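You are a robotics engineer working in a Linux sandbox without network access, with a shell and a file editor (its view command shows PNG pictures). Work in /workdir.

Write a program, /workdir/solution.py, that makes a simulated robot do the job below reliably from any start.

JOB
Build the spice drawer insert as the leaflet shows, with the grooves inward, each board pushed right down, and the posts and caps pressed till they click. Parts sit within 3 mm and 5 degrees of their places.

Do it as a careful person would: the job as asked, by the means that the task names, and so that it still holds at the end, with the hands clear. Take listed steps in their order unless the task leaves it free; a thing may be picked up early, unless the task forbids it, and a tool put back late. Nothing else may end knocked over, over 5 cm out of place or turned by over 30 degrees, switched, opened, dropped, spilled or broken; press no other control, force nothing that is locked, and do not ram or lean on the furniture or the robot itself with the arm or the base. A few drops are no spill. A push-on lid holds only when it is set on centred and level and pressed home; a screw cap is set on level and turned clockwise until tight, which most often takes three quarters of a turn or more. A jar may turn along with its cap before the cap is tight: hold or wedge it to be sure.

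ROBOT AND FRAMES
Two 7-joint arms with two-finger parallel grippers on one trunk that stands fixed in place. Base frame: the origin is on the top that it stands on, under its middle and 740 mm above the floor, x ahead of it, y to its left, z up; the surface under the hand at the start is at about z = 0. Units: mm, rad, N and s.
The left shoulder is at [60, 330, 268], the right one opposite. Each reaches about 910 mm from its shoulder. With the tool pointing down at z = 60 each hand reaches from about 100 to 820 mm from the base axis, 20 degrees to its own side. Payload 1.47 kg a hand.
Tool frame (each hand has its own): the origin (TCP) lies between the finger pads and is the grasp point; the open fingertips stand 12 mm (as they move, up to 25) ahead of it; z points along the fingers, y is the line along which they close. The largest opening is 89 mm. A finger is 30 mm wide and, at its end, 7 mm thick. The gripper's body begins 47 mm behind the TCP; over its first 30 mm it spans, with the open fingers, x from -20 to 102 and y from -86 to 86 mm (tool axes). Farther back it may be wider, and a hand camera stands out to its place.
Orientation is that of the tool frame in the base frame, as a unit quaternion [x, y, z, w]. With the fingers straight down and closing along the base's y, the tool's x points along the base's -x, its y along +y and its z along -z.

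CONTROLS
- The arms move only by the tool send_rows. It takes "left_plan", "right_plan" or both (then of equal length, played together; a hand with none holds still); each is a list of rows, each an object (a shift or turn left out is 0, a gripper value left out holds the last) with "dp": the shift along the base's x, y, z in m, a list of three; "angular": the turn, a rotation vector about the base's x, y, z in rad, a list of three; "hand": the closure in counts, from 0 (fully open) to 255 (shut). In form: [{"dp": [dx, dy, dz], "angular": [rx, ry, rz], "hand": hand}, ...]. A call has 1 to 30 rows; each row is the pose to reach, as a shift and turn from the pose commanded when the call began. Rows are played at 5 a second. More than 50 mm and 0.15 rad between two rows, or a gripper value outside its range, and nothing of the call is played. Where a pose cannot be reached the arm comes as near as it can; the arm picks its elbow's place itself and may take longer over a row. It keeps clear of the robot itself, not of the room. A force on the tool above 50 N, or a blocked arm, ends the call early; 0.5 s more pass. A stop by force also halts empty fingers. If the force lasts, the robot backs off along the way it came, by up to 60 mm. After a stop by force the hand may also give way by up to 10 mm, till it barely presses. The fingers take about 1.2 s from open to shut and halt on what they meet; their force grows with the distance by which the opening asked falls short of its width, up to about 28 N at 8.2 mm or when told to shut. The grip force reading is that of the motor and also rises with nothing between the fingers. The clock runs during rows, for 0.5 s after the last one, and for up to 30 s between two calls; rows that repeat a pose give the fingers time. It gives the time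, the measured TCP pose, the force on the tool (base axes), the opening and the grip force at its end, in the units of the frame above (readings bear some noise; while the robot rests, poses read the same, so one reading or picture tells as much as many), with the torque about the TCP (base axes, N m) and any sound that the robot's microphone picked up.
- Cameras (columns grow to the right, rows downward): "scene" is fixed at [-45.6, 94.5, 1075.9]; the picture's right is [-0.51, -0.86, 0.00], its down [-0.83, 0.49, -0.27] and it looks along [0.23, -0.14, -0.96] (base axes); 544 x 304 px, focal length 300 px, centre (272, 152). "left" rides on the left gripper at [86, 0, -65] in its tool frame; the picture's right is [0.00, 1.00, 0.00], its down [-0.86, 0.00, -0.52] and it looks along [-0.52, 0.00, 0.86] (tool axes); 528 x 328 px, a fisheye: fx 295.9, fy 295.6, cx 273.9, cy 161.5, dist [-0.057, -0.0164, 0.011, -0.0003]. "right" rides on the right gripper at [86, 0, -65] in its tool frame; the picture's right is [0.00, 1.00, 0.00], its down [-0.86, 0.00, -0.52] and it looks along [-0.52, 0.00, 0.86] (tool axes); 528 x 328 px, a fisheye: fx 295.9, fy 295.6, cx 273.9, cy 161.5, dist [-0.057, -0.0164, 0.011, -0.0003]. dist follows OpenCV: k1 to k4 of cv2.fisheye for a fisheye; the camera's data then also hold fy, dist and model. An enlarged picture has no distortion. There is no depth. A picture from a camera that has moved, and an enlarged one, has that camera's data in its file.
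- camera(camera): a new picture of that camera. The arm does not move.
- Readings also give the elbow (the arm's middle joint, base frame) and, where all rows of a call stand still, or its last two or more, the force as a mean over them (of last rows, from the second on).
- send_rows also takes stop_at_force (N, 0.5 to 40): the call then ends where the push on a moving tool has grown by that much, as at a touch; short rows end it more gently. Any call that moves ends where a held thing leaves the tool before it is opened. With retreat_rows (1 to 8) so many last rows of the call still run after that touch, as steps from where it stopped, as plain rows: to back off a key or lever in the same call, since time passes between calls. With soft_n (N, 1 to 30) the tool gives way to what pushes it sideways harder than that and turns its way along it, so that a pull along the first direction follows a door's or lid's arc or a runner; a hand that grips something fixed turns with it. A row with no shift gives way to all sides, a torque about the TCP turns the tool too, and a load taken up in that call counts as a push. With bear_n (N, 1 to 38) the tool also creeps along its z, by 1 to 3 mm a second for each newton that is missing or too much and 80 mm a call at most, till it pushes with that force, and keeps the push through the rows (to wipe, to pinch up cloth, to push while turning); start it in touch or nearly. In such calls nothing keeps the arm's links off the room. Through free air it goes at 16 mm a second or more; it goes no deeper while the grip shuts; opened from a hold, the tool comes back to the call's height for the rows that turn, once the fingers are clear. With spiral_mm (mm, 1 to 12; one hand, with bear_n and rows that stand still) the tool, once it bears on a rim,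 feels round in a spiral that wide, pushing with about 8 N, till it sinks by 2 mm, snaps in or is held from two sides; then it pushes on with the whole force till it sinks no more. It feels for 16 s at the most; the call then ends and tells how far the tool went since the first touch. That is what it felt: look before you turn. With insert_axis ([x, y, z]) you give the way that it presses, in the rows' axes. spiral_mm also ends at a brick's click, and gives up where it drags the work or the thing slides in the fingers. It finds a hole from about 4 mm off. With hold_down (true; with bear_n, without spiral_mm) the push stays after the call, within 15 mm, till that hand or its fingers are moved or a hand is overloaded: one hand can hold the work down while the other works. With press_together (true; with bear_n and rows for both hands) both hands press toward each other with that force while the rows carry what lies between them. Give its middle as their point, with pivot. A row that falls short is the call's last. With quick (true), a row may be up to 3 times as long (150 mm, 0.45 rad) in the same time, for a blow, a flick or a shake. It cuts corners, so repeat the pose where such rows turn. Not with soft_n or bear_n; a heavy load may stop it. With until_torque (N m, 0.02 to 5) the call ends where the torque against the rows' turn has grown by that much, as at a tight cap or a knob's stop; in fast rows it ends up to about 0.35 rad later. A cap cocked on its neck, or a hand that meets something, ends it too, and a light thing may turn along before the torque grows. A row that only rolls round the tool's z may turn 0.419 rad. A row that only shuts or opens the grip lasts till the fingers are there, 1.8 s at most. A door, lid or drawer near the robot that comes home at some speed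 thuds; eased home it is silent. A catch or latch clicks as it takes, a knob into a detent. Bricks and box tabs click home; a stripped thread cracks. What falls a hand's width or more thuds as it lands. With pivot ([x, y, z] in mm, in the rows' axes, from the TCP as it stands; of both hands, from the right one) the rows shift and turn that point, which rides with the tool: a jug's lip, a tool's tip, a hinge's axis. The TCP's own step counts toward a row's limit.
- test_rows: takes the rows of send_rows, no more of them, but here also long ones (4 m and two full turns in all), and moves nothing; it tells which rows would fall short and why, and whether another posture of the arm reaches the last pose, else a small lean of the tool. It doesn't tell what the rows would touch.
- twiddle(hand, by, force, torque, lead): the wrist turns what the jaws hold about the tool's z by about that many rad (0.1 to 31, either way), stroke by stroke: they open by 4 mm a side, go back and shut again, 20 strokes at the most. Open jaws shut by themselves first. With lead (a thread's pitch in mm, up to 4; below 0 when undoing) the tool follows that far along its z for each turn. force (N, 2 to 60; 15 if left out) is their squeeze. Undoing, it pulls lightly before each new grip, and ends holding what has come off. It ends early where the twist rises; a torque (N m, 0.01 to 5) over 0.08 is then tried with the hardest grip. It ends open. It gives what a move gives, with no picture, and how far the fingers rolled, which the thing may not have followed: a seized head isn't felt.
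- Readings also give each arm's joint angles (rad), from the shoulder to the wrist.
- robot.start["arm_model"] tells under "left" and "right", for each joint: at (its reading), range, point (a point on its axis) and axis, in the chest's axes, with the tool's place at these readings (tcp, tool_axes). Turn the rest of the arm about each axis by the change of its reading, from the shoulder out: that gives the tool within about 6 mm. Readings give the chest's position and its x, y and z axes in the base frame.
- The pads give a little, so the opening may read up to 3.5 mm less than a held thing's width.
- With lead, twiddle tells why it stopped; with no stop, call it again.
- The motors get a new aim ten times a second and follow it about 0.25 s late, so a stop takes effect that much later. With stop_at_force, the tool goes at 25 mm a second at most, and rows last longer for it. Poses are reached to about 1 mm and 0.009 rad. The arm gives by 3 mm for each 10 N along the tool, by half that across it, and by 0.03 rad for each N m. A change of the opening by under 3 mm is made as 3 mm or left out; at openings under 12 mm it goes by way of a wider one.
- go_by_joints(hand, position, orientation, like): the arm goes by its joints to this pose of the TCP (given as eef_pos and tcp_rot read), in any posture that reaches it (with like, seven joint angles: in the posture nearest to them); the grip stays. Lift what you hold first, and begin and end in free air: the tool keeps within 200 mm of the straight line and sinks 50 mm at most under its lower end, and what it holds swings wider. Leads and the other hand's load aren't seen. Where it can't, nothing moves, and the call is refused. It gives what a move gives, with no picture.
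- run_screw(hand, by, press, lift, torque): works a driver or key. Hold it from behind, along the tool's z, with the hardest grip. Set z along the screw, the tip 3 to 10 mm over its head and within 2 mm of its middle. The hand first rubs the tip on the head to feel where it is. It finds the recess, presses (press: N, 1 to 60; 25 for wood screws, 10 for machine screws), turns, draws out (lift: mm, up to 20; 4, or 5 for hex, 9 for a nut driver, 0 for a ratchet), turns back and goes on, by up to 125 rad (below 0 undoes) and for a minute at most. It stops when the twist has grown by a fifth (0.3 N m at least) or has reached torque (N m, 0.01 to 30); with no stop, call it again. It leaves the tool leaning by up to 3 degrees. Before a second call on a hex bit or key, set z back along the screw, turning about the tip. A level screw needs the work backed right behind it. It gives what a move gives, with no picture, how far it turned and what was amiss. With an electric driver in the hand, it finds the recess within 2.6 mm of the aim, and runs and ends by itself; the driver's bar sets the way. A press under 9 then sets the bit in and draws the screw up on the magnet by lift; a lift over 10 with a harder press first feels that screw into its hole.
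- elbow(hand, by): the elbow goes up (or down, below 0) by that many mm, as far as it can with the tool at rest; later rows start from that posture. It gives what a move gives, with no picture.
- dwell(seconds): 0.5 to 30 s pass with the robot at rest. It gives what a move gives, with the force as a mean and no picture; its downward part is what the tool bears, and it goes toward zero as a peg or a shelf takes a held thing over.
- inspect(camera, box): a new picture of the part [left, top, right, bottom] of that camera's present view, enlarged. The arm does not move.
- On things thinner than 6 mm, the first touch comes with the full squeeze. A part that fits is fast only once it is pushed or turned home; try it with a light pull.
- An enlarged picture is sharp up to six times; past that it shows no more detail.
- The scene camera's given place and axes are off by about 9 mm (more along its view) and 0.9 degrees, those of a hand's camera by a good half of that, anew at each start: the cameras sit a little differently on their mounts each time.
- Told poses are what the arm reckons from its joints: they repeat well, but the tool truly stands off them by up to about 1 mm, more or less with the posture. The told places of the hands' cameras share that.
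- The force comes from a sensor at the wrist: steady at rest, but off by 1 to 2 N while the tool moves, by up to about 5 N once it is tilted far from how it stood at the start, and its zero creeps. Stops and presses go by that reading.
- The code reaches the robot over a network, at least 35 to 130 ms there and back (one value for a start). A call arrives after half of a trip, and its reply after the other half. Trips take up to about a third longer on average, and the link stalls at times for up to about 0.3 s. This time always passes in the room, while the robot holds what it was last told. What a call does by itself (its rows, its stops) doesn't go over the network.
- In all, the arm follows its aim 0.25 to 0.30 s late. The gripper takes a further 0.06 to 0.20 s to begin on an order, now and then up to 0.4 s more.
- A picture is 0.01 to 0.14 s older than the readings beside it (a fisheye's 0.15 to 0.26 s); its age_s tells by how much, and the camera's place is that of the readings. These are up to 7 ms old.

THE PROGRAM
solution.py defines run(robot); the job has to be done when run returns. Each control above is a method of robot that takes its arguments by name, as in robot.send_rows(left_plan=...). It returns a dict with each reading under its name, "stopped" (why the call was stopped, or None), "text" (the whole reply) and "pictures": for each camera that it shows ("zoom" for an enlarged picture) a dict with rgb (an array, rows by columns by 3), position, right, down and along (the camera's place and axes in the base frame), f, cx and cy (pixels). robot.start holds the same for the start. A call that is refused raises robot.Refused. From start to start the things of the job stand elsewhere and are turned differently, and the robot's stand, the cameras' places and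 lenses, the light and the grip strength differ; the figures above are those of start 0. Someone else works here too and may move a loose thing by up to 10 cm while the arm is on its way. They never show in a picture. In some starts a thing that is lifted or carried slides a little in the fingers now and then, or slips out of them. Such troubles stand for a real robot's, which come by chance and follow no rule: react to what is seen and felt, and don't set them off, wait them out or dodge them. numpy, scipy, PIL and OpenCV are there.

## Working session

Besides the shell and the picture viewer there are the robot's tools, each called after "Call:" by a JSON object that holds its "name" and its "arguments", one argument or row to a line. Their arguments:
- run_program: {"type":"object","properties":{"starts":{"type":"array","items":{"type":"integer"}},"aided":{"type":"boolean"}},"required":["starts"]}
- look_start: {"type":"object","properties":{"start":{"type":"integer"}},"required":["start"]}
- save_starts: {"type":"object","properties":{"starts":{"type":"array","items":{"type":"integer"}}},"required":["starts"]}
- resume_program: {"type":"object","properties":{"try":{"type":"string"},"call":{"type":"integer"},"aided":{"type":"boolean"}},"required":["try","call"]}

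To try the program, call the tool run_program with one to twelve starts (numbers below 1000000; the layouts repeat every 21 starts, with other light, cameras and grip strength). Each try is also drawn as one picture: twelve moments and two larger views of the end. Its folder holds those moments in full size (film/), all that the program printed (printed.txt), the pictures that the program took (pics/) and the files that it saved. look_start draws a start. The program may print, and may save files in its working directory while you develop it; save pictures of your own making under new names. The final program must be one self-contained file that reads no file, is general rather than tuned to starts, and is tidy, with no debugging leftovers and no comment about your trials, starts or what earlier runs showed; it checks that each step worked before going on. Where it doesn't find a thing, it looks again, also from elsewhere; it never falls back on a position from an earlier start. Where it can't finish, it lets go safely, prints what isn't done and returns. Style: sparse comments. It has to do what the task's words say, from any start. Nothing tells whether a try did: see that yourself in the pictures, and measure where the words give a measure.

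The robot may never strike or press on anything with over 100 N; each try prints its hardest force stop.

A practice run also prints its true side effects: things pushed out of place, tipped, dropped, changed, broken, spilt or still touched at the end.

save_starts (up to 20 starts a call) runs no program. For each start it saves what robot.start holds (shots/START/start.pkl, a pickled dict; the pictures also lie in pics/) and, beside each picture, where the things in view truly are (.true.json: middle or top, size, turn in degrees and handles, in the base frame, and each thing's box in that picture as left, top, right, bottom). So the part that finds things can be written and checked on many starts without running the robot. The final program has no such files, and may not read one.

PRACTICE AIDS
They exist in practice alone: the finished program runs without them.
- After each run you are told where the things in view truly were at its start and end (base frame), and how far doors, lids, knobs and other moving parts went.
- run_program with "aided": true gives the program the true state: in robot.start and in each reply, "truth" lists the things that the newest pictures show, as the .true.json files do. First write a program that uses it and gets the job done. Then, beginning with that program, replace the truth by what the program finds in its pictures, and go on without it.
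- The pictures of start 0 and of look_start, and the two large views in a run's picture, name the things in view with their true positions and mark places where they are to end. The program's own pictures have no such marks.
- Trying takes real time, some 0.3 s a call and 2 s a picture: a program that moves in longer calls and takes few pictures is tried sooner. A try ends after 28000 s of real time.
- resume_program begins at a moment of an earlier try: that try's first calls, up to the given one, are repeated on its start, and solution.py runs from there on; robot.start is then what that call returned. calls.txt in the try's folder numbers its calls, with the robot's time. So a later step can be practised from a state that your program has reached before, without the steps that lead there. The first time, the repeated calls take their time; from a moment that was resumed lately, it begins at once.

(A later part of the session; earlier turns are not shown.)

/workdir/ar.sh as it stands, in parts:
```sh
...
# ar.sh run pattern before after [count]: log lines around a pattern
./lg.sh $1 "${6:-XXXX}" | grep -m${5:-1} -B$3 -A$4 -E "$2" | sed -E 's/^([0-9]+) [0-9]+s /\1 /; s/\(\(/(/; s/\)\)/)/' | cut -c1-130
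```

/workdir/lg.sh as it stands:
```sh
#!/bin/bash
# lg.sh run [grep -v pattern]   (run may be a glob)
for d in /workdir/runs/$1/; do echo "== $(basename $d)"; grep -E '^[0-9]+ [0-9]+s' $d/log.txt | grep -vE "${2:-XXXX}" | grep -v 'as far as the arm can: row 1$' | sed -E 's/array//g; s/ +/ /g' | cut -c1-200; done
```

Call:
{"name": "run_program", "arguments": {
  "starts": [8,9,10,11,12,13,14,15],
  "aided": true
}}

```text
start 8: the program ran to its end; ended at 3537 s after 4243 calls; force stops 0; side effects: sp cap2 on the floor; picture: runs/064_start8/film.png
truly, at the start (base frame, mm): insert base middle [250.0, -188.0, 6.0], turned -93.0 degrees; long side middle [310.0, 55.0, 28.0], turned 0.0 degrees; short side middle [275.0, -380.0, 28.0], turned 0.0 degrees; long divider middle [310.0, 125.0, 25.0], turned 0.0 degrees; long side middle [310.0, 20.0, 28.0], turned 0.0 degrees; short side middle [275.0, -415.0, 28.0], turned -180.0 degrees; long divider middle [310.0, 90.0, 25.0], turned 0.0 degrees; short divider middle [275.0, -450.0, 25.0], turned 0.0 degrees; short divider middle [275.0, -485.0, 25.0], turned 0.0 degrees; short divider middle [275.0, -520.0, 25.0], turned 0.0 degrees; corner post middle [200.0, 190.0, 39.0], turned -90.0 degrees; post cap middle [237.0, -642.0, 8.0], turned -116.0 degrees; corner post middle [219.0, 272.0, 11.0], turned -13.0 degrees; post cap middle [361.0, -646.0, 8.0], turned 80.0 degrees; corner post middle [322.0, 245.0, 11.0], turned -6.0 degrees; post cap middle [404.0, -567.0, 8.0], turned -125.0 degrees
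truly, at the end (base frame, mm): insert base middle [250.0, -188.0, 6.0], turned -93.0 degrees; long side middle [310.0, 55.0, 28.0], turned 0.0 degrees; short side middle [275.0, -380.0, 28.0], turned 0.0 degrees; long divider middle [310.0, 125.0, 25.0], turned 0.0 degrees; long side middle [310.0, 20.0, 28.0], turned 0.0 degrees; short side middle [275.0, -415.0, 28.0], turned -180.0 degrees; long divider middle [310.0, 90.0, 25.0], turned 0.0 degrees; short divider middle [275.0, -450.0, 25.0], turned 0.0 degrees; short divider middle [275.0, -485.0, 25.0], turned 0.0 degrees; short divider middle [275.0, -520.0, 25.0], turned 0.0 degrees; corner post middle [200.0, 190.0, 39.0], turned -90.0 degrees; post cap middle [253.0, -139.0, 20.0], turned -73.0 degrees; corner post middle [219.0, 272.0, 11.0], turned -13.0 degrees; post cap middle [366.0, -650.0, 8.0], turned 75.0 degrees; corner post middle [322.0, 245.0, 11.0], turned -6.0 degrees; corner post middle [524.0, 131.0, 11.0], turned 7.0 degrees
setback: no cap can be taken
setback: no cap can be taken
setback: no cap can be taken
setback: no cap can be taken
setback: no cap can be taken
setback: no cap can be taken
setback: no cap can be taken
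setback: no cap can be taken
setback: no cap can be taken
setback: no cap can be taken
setback: a cap lies another way up
setback: no cap can be taken
setback: a cap slipped out of the fingers
not fitted: 4 x post, 2 x long side, 2 x short side, 2 x long divider, 3 x short divider, 4 x cap

start 9: the program ran to its end; ended at 739 s after 592 calls; force stops 0; side effects: none; picture: runs/064_start9/film.png
truly, at the start (base frame, mm): insert base middle [316.0, -186.0, 6.0], turned 105.0 degrees; long side middle [310.0, 55.0, 28.0], turned 0.0 degrees; short side middle [275.0, -380.0, 28.0], turned 0.0 degrees; long divider middle [310.0, 125.0, 25.0], turned 0.0 degrees; long side middle [310.0, 20.0, 28.0], turned 0.0 degrees; short side middle [275.0, -415.0, 28.0], turned -180.0 degrees; long divider middle [310.0, 90.0, 25.0], turned 0.0 degrees; short divider middle [275.0, -450.0, 25.0], turned 0.0 degrees; short divider middle [275.0, -485.0, 25.0], turned 0.0 degrees; short divider middle [275.0, -520.0, 25.0], turned 0.0 degrees; corner post middle [71.0, 114.0, 11.0], turned -120.0 degrees; post cap middle [290.0, -656.0, 8.0], turned -126.0 degrees; corner post middle [140.0, 248.0, 11.0], turned 32.0 degrees; post cap middle [125.0, -465.0, 8.0], turned -124.0 degrees; corner post middle [268.0, 271.0, 11.0], turned 175.0 degrees; post cap middle [401.0, -490.0, 8.0], turned -79.0 degrees
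truly, at the end (base frame, mm): insert base middle [316.0, -186.0, 6.0], turned 105.0 degrees; long side middle [310.0, 55.0, 28.0], turned 0.0 degrees; short side middle [275.0, -380.0, 28.0], turned 0.0 degrees; long divider middle [310.0, 125.0, 25.0], turned 0.0 degrees; long side middle [310.0, 20.0, 28.0], turned 0.0 degrees; short side middle [275.0, -415.0, 28.0], turned -180.0 degrees; long divider middle [310.0, 90.0, 25.0], turned 0.0 degrees; short divider middle [275.0, -450.0, 25.0], turned 0.0 degrees; short divider middle [275.0, -485.0, 25.0], turned 0.0 degrees; short divider middle [275.0, -520.0, 25.0], turned 0.0 degrees; corner post middle [71.0, 114.0, 11.0], turned -120.0 degrees; post cap middle [316.0, -186.0, 20.0], turned 28.0 degrees; corner post middle [140.0, 248.0, 11.0], turned 32.0 degrees; post cap middle [292.0, -104.0, 20.0], turned 58.0 degrees; corner post middle [268.0, 271.0, 11.0], turned 175.0 degrees; post cap middle [401.0, -490.0, 8.0], turned -79.0 degrees
setback: a cap lies another way up
setback: a cap lies another way up
setback: a cap lies another way up
not fitted: 4 x post, 2 x long side, 2 x short side, 2 x long divider, 3 x short divider, 4 x cap

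start 10: the program ran to its end; ended at 434 s after 315 calls; force stops 0; side effects: none; picture: runs/064_start10/film.png
truly, at the start (base frame, mm): insert base middle [282.0, -166.0, 6.0], turned -93.0 degrees; long side middle [310.0, 55.0, 28.0], turned 0.0 degrees; short side middle [275.0, -380.0, 28.0], turned 0.0 degrees; long divider middle [310.0, 125.0, 25.0], turned 0.0 degrees; long side middle [310.0, 20.0, 28.0], turned 0.0 degrees; short side middle [275.0, -415.0, 28.0], turned -180.0 degrees; long divider middle [310.0, 90.0, 25.0], turned 0.0 degrees; short divider middle [275.0, -450.0, 25.0], turned 0.0 degrees; short divider middle [275.0, -485.0, 25.0], turned 0.0 degrees; short divider middle [275.0, -520.0, 25.0], turned 0.0 degrees; corner post middle [124.0, 203.0, 11.0], turned -170.0 degrees; post cap middle [66.0, -607.0, 8.0], turned 87.0 degrees; corner post middle [260.0, 190.0, 39.0], turned -90.0 degrees; post cap middle [266.0, -575.0, 8.0], turned 89.0 degrees; corner post middle [321.0, 245.0, 11.0], turned 180.0 degrees; post cap middle [425.0, -461.0, 8.0], turned -80.0 degrees
truly, at the end (base frame, mm): insert base middle [282.0, -166.0, 6.0], turned -93.0 degrees; long side middle [310.0, 55.0, 28.0], turned 0.0 degrees; short side middle [275.0, -380.0, 28.0], turned 0.0 degrees; long divider middle [310.0, 125.0, 25.0], turned 0.0 degrees; long side middle [310.0, 20.0, 28.0], turned 0.0 degrees; short side middle [275.0, -415.0, 28.0], turned -180.0 degrees; long divider middle [310.0, 90.0, 25.0], turned 0.0 degrees; short divider middle [275.0, -450.0, 25.0], turned 0.0 degrees; short divider middle [275.0, -485.0, 25.0], turned 0.0 degrees; short divider middle [275.0, -520.0, 25.0], turned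 0.0 degrees; corner post middle [124.0, 203.0, 11.0], turned -170.0 degrees; post cap middle [282.0, -166.0, 20.0], turned 91.0 degrees; corner post middle [260.0, 190.0, 39.0], turned -90.0 degrees; post cap middle [280.0, -216.0, 20.0], turned 159.0 degrees; corner post middle [321.0, 245.0, 11.0], turned 180.0 degrees; post cap middle [425.0, -461.0, 8.0], turned -80.0 degrees
not fitted: 4 x post, 2 x long side, 2 x short side, 2 x long divider, 3 x short divider, 4 x cap

start 11: the program ran to its end; ended at 1385 s after 1052 calls; force stops 0; side effects: none; picture: runs/064_start11/film.png
truly, at the start (base frame, mm): insert base middle [330.0, -167.0, 6.0], turned -90.0 degrees; long side middle [310.0, 55.0, 28.0], turned 0.0 degrees; short side middle [275.0, -380.0, 28.0], turned 0.0 degrees; long divider middle [310.0, 125.0, 25.0], turned 0.0 degrees; long side middle [310.0, 20.0, 28.0], turned 0.0 degrees; short side middle [275.0, -415.0, 28.0], turned -180.0 degrees; long divider middle [310.0, 90.0, 25.0], turned 0.0 degrees; short divider middle [275.0, -450.0, 25.0], turned 0.0 degrees; short divider middle [275.0, -485.0, 25.0], turned 0.0 degrees; short divider middle [275.0, -520.0, 25.0], turned 0.0 degrees; corner post middle [182.0, 328.0, 11.0], turned 103.0 degrees; post cap middle [-6.0, -559.0, 8.0], turned -139.0 degrees; corner post middle [260.0, 190.0, 39.0], turned -90.0 degrees; post cap middle [153.0, -578.0, 8.0], turned 47.0 degrees; corner post middle [347.0, 292.0, 11.0], turned 158.0 degrees; post cap middle [327.0, -600.0, 8.0], turned -4.0 degrees
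truly, at the end (base frame, mm): insert base middle [330.0, -167.0, 6.0], turned -90.0 degrees; long side middle [310.0, 55.0, 28.0], turned 0.0 degrees; short side middle [275.0, -380.0, 28.0], turned 0.0 degrees; long divider middle [310.0, 125.0, 25.0], turned 0.0 degrees; long side middle [310.0, 20.0, 28.0], turned 0.0 degrees; short side middle [275.0, -415.0, 28.0], turned -180.0 degrees; long divider middle [310.0, 90.0, 25.0], turned 0.0 degrees; short divider middle [275.0, -450.0, 25.0], turned 0.0 degrees; short divider middle [275.0, -485.0, 25.0], turned 0.0 degrees; short divider middle [275.0, -520.0, 25.0], turned 0.0 degrees; corner post middle [182.0, 328.0, 11.0], turned 103.0 degrees; post cap middle [441.0, -549.0, 14.0], turned 65.0 degrees; corner post middle [260.0, 190.0, 39.0], turned -90.0 degrees; post cap middle [330.0, -168.0, 20.0], turned 106.0 degrees; corner post middle [347.0, 292.0, 11.0], turned 158.0 degrees; post cap middle [330.0, -117.0, 20.0], turned 172.0 degrees
setback: a cap lies another way up
setback: a cap does not show clearly
setback: a cap lies another way up
setback: a cap lies another way up
setback: a cap does not show clearly
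setback: a cap lies another way up
setback: a cap lies another way up
setback: a cap does not show clearly
setback: a cap lies another way up
setback: a cap lies another way up
not fitted: 4 x post, 2 x long side, 2 x short side, 2 x long divider, 3 x short divider, 4 x cap

start 12: the program ran to its end; ended at 2867 s after 2241 calls; force stops 0; side effects: none; picture: runs/064_start12/film.png
truly, at the start (base frame, mm): insert base middle [292.0, -177.0, 6.0], turned -104.0 degrees; long side middle [360.0, 55.0, 28.0], turned 0.0 degrees; short side middle [325.0, -380.0, 28.0], turned 0.0 degrees; long divider middle [360.0, 125.0, 25.0], turned 0.0 degrees; long side middle [360.0, 20.0, 28.0], turned 0.0 degrees; short side middle [325.0, -415.0, 28.0], turned -180.0 degrees; long divider middle [360.0, 90.0, 25.0], turned 0.0 degrees; short divider middle [325.0, -450.0, 25.0], turned 0.0 degrees; short divider middle [325.0, -485.0, 25.0], turned 0.0 degrees; short divider middle [325.0, -520.0, 25.0], turned 0.0 degrees; corner post middle [175.0, 250.0, 11.0], turned 27.0 degrees; post cap middle [253.0, -636.0, 8.0], turned -73.0 degrees; corner post middle [310.0, 190.0, 39.0], turned -90.0 degrees; post cap middle [413.0, -680.0, 8.0], turned 82.0 degrees; corner post middle [299.0, 291.0, 11.0], turned -71.0 degrees; post cap middle [515.0, -584.0, 8.0], turned 178.0 degrees
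truly, at the end (base frame, mm): insert base middle [292.0, -177.0, 6.0], turned -104.0 degrees; long side middle [360.0, 55.0, 28.0], turned 0.0 degrees; short side middle [325.0, -380.0, 28.0], turned 0.0 degrees; long divider middle [360.0, 125.0, 25.0], turned 0.0 degrees; long side middle [360.0, 20.0, 28.0], turned 0.0 degrees; short side middle [325.0, -415.0, 28.0], turned -180.0 degrees; long divider middle [360.0, 90.0, 25.0], turned 0.0 degrees; short divider middle [325.0, -450.0, 25.0], turned 0.0 degrees; short divider middle [325.0, -485.0, 25.0], turned 0.0 degrees; short divider middle [325.0, -520.0, 25.0], turned 0.0 degrees; corner post middle [175.0, 250.0, 11.0], turned 27.0 degrees; post cap middle [339.0, -776.0, 13.0], turned -142.0 degrees; corner post middle [310.0, 190.0, 39.0], turned -90.0 degrees; post cap middle [357.0, -555.0, 8.0], turned 113.0 degrees; corner post middle [299.0, 291.0, 11.0], turned -71.0 degrees; post cap middle [291.0, -177.0, 20.0], turned -89.0 degrees
setback: a cap lies another way up
setback: no cap can be taken
setback: no cap can be taken
setback: no cap can be taken
setback: no cap can be taken
setback: no cap can be taken
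setback: no cap can be taken
setback: no cap can be taken
setback: no cap can be taken
setback: no cap can be taken
setback: no cap can be taken
setback: a cap lies another way up
setback: a cap is not where it was
setback: a cap lies another way up
setback: a cap is not where it was
setback: a cap lies another way up
setback: a cap is not where it was
setback: a cap lies another way up
setback: a cap is not where it was
setback: a cap is not where it was
setback: a cap lies another way up
not fitted: 4 x post, 2 x long side, 2 x short side, 2 x long divider, 3 x short divider, 4 x cap

start 13: the program ran to its end; ended at 526 s after 395 calls; force stops 0; side effects: none; picture: runs/064_start13/film.png
truly, at the start (base frame, mm): insert base middle [311.0, -182.0, 6.0], turned -91.0 degrees; long side middle [310.0, 55.0, 28.0], turned 0.0 degrees; short side middle [275.0, -380.0, 28.0], turned 0.0 degrees; long divider middle [310.0, 125.0, 25.0], turned 0.0 degrees; long side middle [310.0, 20.0, 28.0], turned 0.0 degrees; short side middle [275.0, -415.0, 28.0], turned -180.0 degrees; long divider middle [310.0, 90.0, 25.0], turned 0.0 degrees; short divider middle [275.0, -450.0, 25.0], turned 0.0 degrees; short divider middle [275.0, -485.0, 25.0], turned 0.0 degrees; short divider middle [275.0, -520.0, 25.0], turned 0.0 degrees; corner post middle [55.0, 190.0, 11.0], turned 9.0 degrees; post cap middle [109.0, -570.0, 8.0], turned 132.0 degrees; corner post middle [260.0, 190.0, 39.0], turned -90.0 degrees; post cap middle [181.0, -594.0, 8.0], turned -95.0 degrees; corner post middle [270.0, 303.0, 11.0], turned -177.0 degrees; post cap middle [457.0, -594.0, 8.0], turned -77.0 degrees
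truly, at the end (base frame, mm): insert base middle [311.0, -182.0, 6.0], turned -91.0 degrees; long side middle [310.0, 55.0, 28.0], turned 0.0 degrees; short side middle [275.0, -380.0, 28.0], turned 0.0 degrees; long divider middle [310.0, 125.0, 25.0], turned 0.0 degrees; long side middle [310.0, 20.0, 28.0], turned 0.0 degrees; short side middle [275.0, -415.0, 28.0], turned -180.0 degrees; long divider middle [310.0, 90.0, 25.0], turned 0.0 degrees; short divider middle [275.0, -450.0, 25.0], turned 0.0 degrees; short divider middle [275.0, -485.0, 25.0], turned 0.0 degrees; short divider middle [275.0, -520.0, 25.0], turned 0.0 degrees; corner post middle [55.0, 190.0, 11.0], turned 9.0 degrees; post cap middle [310.0, -182.0, 20.0], turned -126.0 degrees; corner post middle [260.0, 190.0, 39.0], turned -90.0 degrees; post cap middle [310.0, -233.0, 20.0], turned -163.0 degrees; corner post middle [270.0, 303.0, 11.0], turned -177.0 degrees; post cap middle [312.0, -132.0, 20.0], turned 1.0 degrees
truly, parts that move: long screws bin turns from 0 (shut) to 42 (open) degrees: -0 at the start, -0 to -0 on the way, -0 at the end
setback: a cap lies another way up
setback: a cap lies another way up
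not fitted: 4 x post, 2 x long side, 2 x short side, 2 x long divider, 3 x short divider, 4 x cap

start 14: the program ran to its end; ended at 546 s after 404 calls; force stops 0; side effects: none; picture: runs/064_start14/film.png
truly, at the start (base frame, mm): insert base middle [318.0, -188.0, 6.0], turned -78.0 degrees; long side middle [310.0, 55.0, 28.0], turned 0.0 degrees; short side middle [275.0, -380.0, 28.0], turned 0.0 degrees; long divider middle [310.0, 125.0, 25.0], turned 0.0 degrees; long side middle [310.0, 20.0, 28.0], turned 0.0 degrees; short side middle [275.0, -415.0, 28.0], turned -180.0 degrees; long divider middle [310.0, 90.0, 25.0], turned 0.0 degrees; short divider middle [275.0, -450.0, 25.0], turned 0.0 degrees; short divider middle [275.0, -485.0, 25.0], turned 0.0 degrees; short divider middle [275.0, -520.0, 25.0], turned 0.0 degrees; corner post middle [123.0, 170.0, 11.0], turned 125.0 degrees; corner post middle [399.0, 305.0, 11.0], turned -4.0 degrees; post cap middle [274.0, -637.0, 8.0], turned -139.0 degrees; corner post middle [524.0, 139.0, 11.0], turned 86.0 degrees; post cap middle [339.0, -582.0, 8.0], turned -96.0 degrees; corner post middle [493.0, 263.0, 11.0], turned -1.0 degrees
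truly, at the end (base frame, mm): insert base middle [318.0, -188.0, 6.0], turned -78.0 degrees; long side middle [310.0, 55.0, 28.0], turned 0.0 degrees; short side middle [275.0, -380.0, 28.0], turned 0.0 degrees; long divider middle [310.0, 125.0, 25.0], turned 0.0 degrees; long side middle [310.0, 20.0, 28.0], turned 0.0 degrees; short side middle [275.0, -415.0, 28.0], turned -180.0 degrees; long divider middle [310.0, 90.0, 25.0], turned 0.0 degrees; short divider middle [275.0, -450.0, 25.0], turned 0.0 degrees; short divider middle [275.0, -485.0, 25.0], turned 0.0 degrees; short divider middle [275.0, -520.0, 25.0], turned 0.0 degrees; corner post middle [123.0, 170.0, 11.0], turned 125.0 degrees; post cap middle [318.0, -188.0, 20.0], turned 32.0 degrees; corner post middle [399.0, 305.0, 11.0], turned -4.0 degrees; post cap middle [335.0, -270.0, 20.0], turned -60.0 degrees; corner post middle [524.0, 139.0, 11.0], turned 86.0 degrees; post cap middle [300.0, -105.0, 20.0], turned -19.0 degrees
setback: a cap lies another way up
not fitted: 4 x post, 2 x long side, 2 x short side, 2 x long divider, 3 x short divider, 4 x cap

start 15: the program ran to its end; ended at 6521 s after 6536 calls; force stops 0; side effects: sp cap3 on the floor; picture: runs/064_start15/film.png
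truly, at the start (base frame, mm): insert base middle [244.0, -191.0, 6.0], turned -94.0 degrees; long side middle [310.0, 55.0, 28.0], turned 0.0 degrees; short side middle [275.0, -380.0, 28.0], turned 0.0 degrees; long divider middle [310.0, 125.0, 25.0], turned 0.0 degrees; long side middle [310.0, 20.0, 28.0], turned 0.0 degrees; short side middle [275.0, -415.0, 28.0], turned -180.0 degrees; long divider middle [310.0, 90.0, 25.0], turned 0.0 degrees; short divider middle [275.0, -450.0, 25.0], turned 0.0 degrees; short divider middle [275.0, -485.0, 25.0], turned 0.0 degrees; short divider middle [275.0, -520.0, 25.0], turned 0.0 degrees; corner post middle [119.0, 126.0, 11.0], turned 31.0 degrees; post cap middle [139.0, -464.0, 8.0], turned 74.0 degrees; post cap middle [222.0, -695.0, 8.0], turned 154.0 degrees; corner post middle [305.0, 270.0, 11.0], turned 155.0 degrees; post cap middle [301.0, -651.0, 8.0], turned 103.0 degrees; corner post middle [380.0, 190.0, 39.0], turned -90.0 degrees
truly, at the end (base frame, mm): insert base middle [244.0, -191.0, 6.0], turned -94.0 degrees; long side middle [310.0, 55.0, 28.0], turned 0.0 degrees; short side middle [275.0, -380.0, 28.0], turned 0.0 degrees; long divider middle [310.0, 125.0, 25.0], turned 0.0 degrees; long side middle [310.0, 20.0, 28.0], turned 0.0 degrees; short side middle [275.0, -415.0, 28.0], turned -180.0 degrees; long divider middle [310.0, 90.0, 25.0], turned 0.0 degrees; short divider middle [275.0, -450.0, 25.0], turned 0.0 degrees; short divider middle [275.0, -485.0, 25.0], turned 0.0 degrees; short divider middle [275.0, -520.0, 25.0], turned 0.0 degrees; corner post middle [119.0, 126.0, 11.0], turned 31.0 degrees; post cap middle [139.0, -464.0, 8.0], turned 74.0 degrees; corner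 post middle [78.0, 230.0, 11.0], turned -48.0 degrees; post cap middle [270.0, -597.0, 8.0], turned 6.0 degrees; corner post middle [305.0, 270.0, 11.0], turned 155.0 degrees; post cap middle [245.0, -192.0, 20.0], turned -168.0 degrees
setback: no cap can be taken
setback: no cap can be taken
setback: no cap can be taken
setback: no cap can be taken
setback: no cap can be taken
setback: no cap can be taken
setback: no cap can be taken
setback: no cap can be taken
setback: no cap can be taken
setback: no cap can be taken
setback: a cap lies another way up
setback: no cap can be taken
setback: a cap lies another way up
setback: no cap can be taken
setback: a cap lies another way up
setback: no cap can be taken
setback: a cap lies another way up
setback: a cap lies another way up
setback: no cap can be taken
setback: a cap lies another way up
setback: a cap lies another way up
setback: a cap lies another way up
setback: no cap can be taken
setback: a cap lies another way up
setback: a cap lies another way up
setback: a cap lies another way up
setback: no cap can be taken
setback: a cap lies another way up
setback: a cap lies another way up
setback: a cap lies another way up
not fitted: 4 x post, 2 x long side, 2 x short side, 2 x long divider, 3 x short divider, 4 x cap
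```

```bash
cd /workdir; ./lg.sh '064*' | grep -E '==|SETBACK|DROPPED|DONE|FAILED|identify|missing|STOP|drag ' | awk '!/missing/ || !m++ {print} !/missing/{m=0}' | cut -c1-110 | grep -v 'identify Cap [01]\.[0-9]* [01]\.[089]' | awk '{k=$3 $4 $5 $6} k!=p{print} {p=k}' | grep -v 'another way' | sed -E 's/^([0-9]+) [0-9]+s/\1/' | awk '/==/{c=0} c++<26'
```

```text
98 DROPPED [ 318.04 -585.81 78.36] 52
161 DONE
177 DROPPED [ 387.45 -623.98 74.74] 56
230 DONE
247 DROPPED [ 200. -618.2 58.36] 46
311 DONE
== 064_start11
99 DROPPED [ 441.71 -549.04 76.68] 65
159 DONE
175 DROPPED [ 370.02 -627. 70.93] 64
235 DONE
259 DROPPED [ 439.44 -549.07 67.82] 67
310 identify OnEdge 1.26 0.45 0.97 -24
319 identify OnEdge 1.46 0.5 0.88 154
326 identify OnEdge 1.29 0.42 0.93 -25
333 identify Cap 1.47 0.51 0.56 -25
333 identify OnEdge 1.47 0.51 0.88 154
340 identify OnEdge 1.28 0.44 0.93 -25
347 identify OnEdge 1.51 0.51 0.83 155
354 identify OnEdge 1.28 0.42 0.93 -25
361 identify OnEdge 1.49 0.53 0.83 155
368 identify OnEdge 1.31 0.42 0.94 -25
368 SETBACK a cap does not show clearly
409 identify OnEdge 1.29 0.34 0.96 -25
442 missing {'post': 1} [ 441.46 -549.18]
556 identify OnEdge 1.31 0.42 1.0 -25
565 identify OnEdge 1.44 0.51 0.84 154
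572 identify OnEdge 1.33 0.34 0.93 -25
579 identify OnEdge 1.44 0.53 0.84 155
586 identify OnEdge 1.27 0.44 0.93 -25
593 identify OnEdge 1.49 0.51 0.84 154
600 identify OnEdge 1.25 0.42 0.93 -25
== 064_start12
104 DROPPED [ 377.13 -606.23 73.19] 58
146 identify Upturned 0.19 0.92 0 180
155 identify Upturned 0.18 0.81 0 0
178 identify Cap 1.59 0.51 0.56 0
178 identify OnEdge 1.58 0.4 0.9 0
209 DONE
225 DROPPED [ 430.62 -594.05 66.6 ] 49
264 missing {'cap': 1} [ 430.62 -594.05]
342 SETBACK no cap can be taken
374 missing {'cap': 1} [ 430.62 -594.05]
452 SETBACK no cap can be taken
484 missing {'cap': 1} [ 430.62 -594.05]
562 SETBACK no cap can be taken
593 missing {'post': 1, 'cap': 2} [ 430.62 -594.05]
746 SETBACK no cap can be taken
778 missing {'cap': 1} [ 430.62 -594.05]
859 SETBACK no cap can be taken
890 missing {'post': 1, 'cap': 1} [ 430.62 -594.05]
1052 SETBACK no cap can be taken
1084 missing {'cap': 1} [ 430.62 -594.05]
1170 SETBACK no cap can be taken
1202 missing {'cap': 1} [ 430.62 -594.05]
1280 SETBACK no cap can be taken
1311 missing {'post': 1, 'cap': 1} [ 430.62 -594.05]
1463 SETBACK no cap can be taken
== 064_start13
101 DROPPED [ 369.23 -556.49 77.08] 68
154 DONE
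171 DROPPED [ 378.72 -592.4 63.64] 62
217 identify Upturned 0.19 0.92 0 180
226 identify Upturned 0.15 0.8 0 -165
245 identify OnEdge 1.3 0.41 1.0 -180
276 DONE
295 DROPPED [ 321.01 -612.74 78.4 ] 56
341 identify OnEdge 1.16 0.45 0.91 112
350 identify OnEdge 1.2 0.39 0.86 112
391 DONE
== 064_start14
99 DROPPED [ 241.35 -630.04 63.89] 54
153 DONE
169 DROPPED [ 305.9 -540.09 77.11] 56
203 missing {'cap': 1} [ 305.9 -540.09]
264 DONE
280 DROPPED [ 448.12 -554.28 58.06] 47
326 identify Upturned 0.08 0.65 0.33 180
338 identify Upturned 0.2 0.61 0.49 180
357 identify OnEdge 1.49 0.34 0.97 -150
395 DONE
== 064_start15
101 DROPPED [ 233.46 -621.94 77.39] 62
137 missing {'cap': 1} [ 233.46 -621.94]
281 SETBACK no cap can be taken
317 missing {'cap': 1} [ 233.46 -621.94]
461 SETBACK no cap can be taken
497 missing {'cap': 1} [ 233.46 -621.94]
640 SETBACK no cap can be taken
674 missing {'post': 1, 'cap': 1} [ 233.46 -621.94]
828 SETBACK no cap can be taken
863 missing {'cap': 1} [ 233.46 -621.94]
1005 SETBACK no cap can be taken
1038 missing {'post': 1, 'cap': 1} [ 233.46 -621.94]
1177 SETBACK no cap can be taken
1213 missing {'cap': 1} [ 233.46 -621.94]
1351 SETBACK no cap can be taken
1398 missing {'cap': 1} [ 233.46 -621.94]
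1542 SETBACK no cap can be taken
1576 missing {'post': 1, 'cap': 1} [ 233.46 -621.94]
1728 SETBACK no cap can be taken
1764 missing {'cap': 1} [ 233.46 -621.94]
1929 SETBACK no cap can be taken
1929 FAILED no cap can be taken
2323 drag cap [ 223.19 -694. 0. ] False 90 [ 0. 55. 0.]
2345 DROPPED [ 291.34 -637.56 69.1 ] 55
2389 missing {'cap': 1} [ 291.34 -637.56]
== 064_start8
101 DROPPED [ 339.42 -623.46 66.06] 55
140 missing {'cap': 1} [ 339.42 -623.46]
278 SETBACK no cap can be taken
313 missing {'cap': 1} [ 339.42 -623.46]
451 SETBACK no cap can be taken
486 missing {'cap': 1} [ 339.42 -623.46]
625 SETBACK no cap can be taken
659 missing {'post': 1, 'cap': 1} [ 339.42 -623.46]
818 SETBACK no cap can be taken
852 missing {'cap': 1} [ 339.42 -623.46]
1001 SETBACK no cap can be taken
1034 missing {'post': 1, 'cap': 1} [ 339.42 -623.46]
1171 SETBACK no cap can be taken
1217 missing {'cap': 1} [ 339.42 -623.46]
1356 SETBACK no cap can be taken
1403 missing {'cap': 1} [ 339.42 -623.46]
1542 SETBACK no cap can be taken
1576 missing {'post': 1, 'cap': 1} [ 339.42 -623.46]
1736 SETBACK no cap can be taken
1771 missing {'cap': 1} [ 339.42 -623.46]
1934 SETBACK no cap can be taken
1934 FAILED no cap can be taken
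2233 DROPPED [ 269.84 -608.44 64.2 ] 52
2277 missing {'cap': 1} [ 269.84 -608.44]
2755 drag cap [ 226.43 -606. 0. ] False 30 [21.65 12.5 0. ]
== 064_start9
99 DROPPED [ 419.94 -582.47 75.14] 54
141 identify Upturned 0.15 0.84 0 180
150 identify Upturned 0.1 0.74 0.47 -15
171 identify Cap 1.39 0.5 0.57 0
171 identify OnEdge 0.99 0.33 0.88 179
181 identify OnEdge 1.25 0.45 0.97 0
188 identify Cap 1.43 0.54 0.57 0
188 identify OnEdge 1.6 0.39 0.89 180
195 identify OnEdge 1.25 0.44 0.97 0
202 identify Cap 1.37 0.53 0.6 0
202 identify OnEdge 1.55 0.39 0.9 -1
233 DONE
255 DROPPED [ 377.37 -614.71 58.09] 70
299 missing {'cap': 1} [ 377.37 -614.71]
345 identify Upturned 0.05 0.88 0 90
355 identify Upturned 0.17 0.8 0 165
377 identify OnEdge 1.36 0.28 1.0 -150
412 DONE
432 DROPPED [ 226.26 -585.68 77.39] 67
476 missing {'cap': 1} [ 226.26 -585.68]
521 identify Upturned 0.05 0.86 0 90
531 identify Upturned 0.13 0.77 0 180
550 identify OnEdge 1.55 0.42 1.0 -180
588 DONE
```

```bash
cd /workdir && wc -l src/*.py && cat mk.sh && ls runs | tail -20
```

```text
   220 src/a_core.py
   276 src/b_see.py
   286 src/c_parts.py
   203 src/c_stray.py
   176 src/d_arm.py
    91 src/e_room.py
   972 src/f_job.py
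  2224 total
#!/bin/bash
cd /workdir; cat src/[a-z]*.py $@ exp/devwrap.py > solution.py; python -m py_compile solution.py; wc -l solution.py
062_start70
062_start71
062_start78
062_start79
063_start0
063_start1
063_start2
063_start3
063_start4
063_start5
063_start6
063_start7
064_start10
064_start11
064_start12
064_start13
064_start14
064_start15
064_start8
064_start9
```

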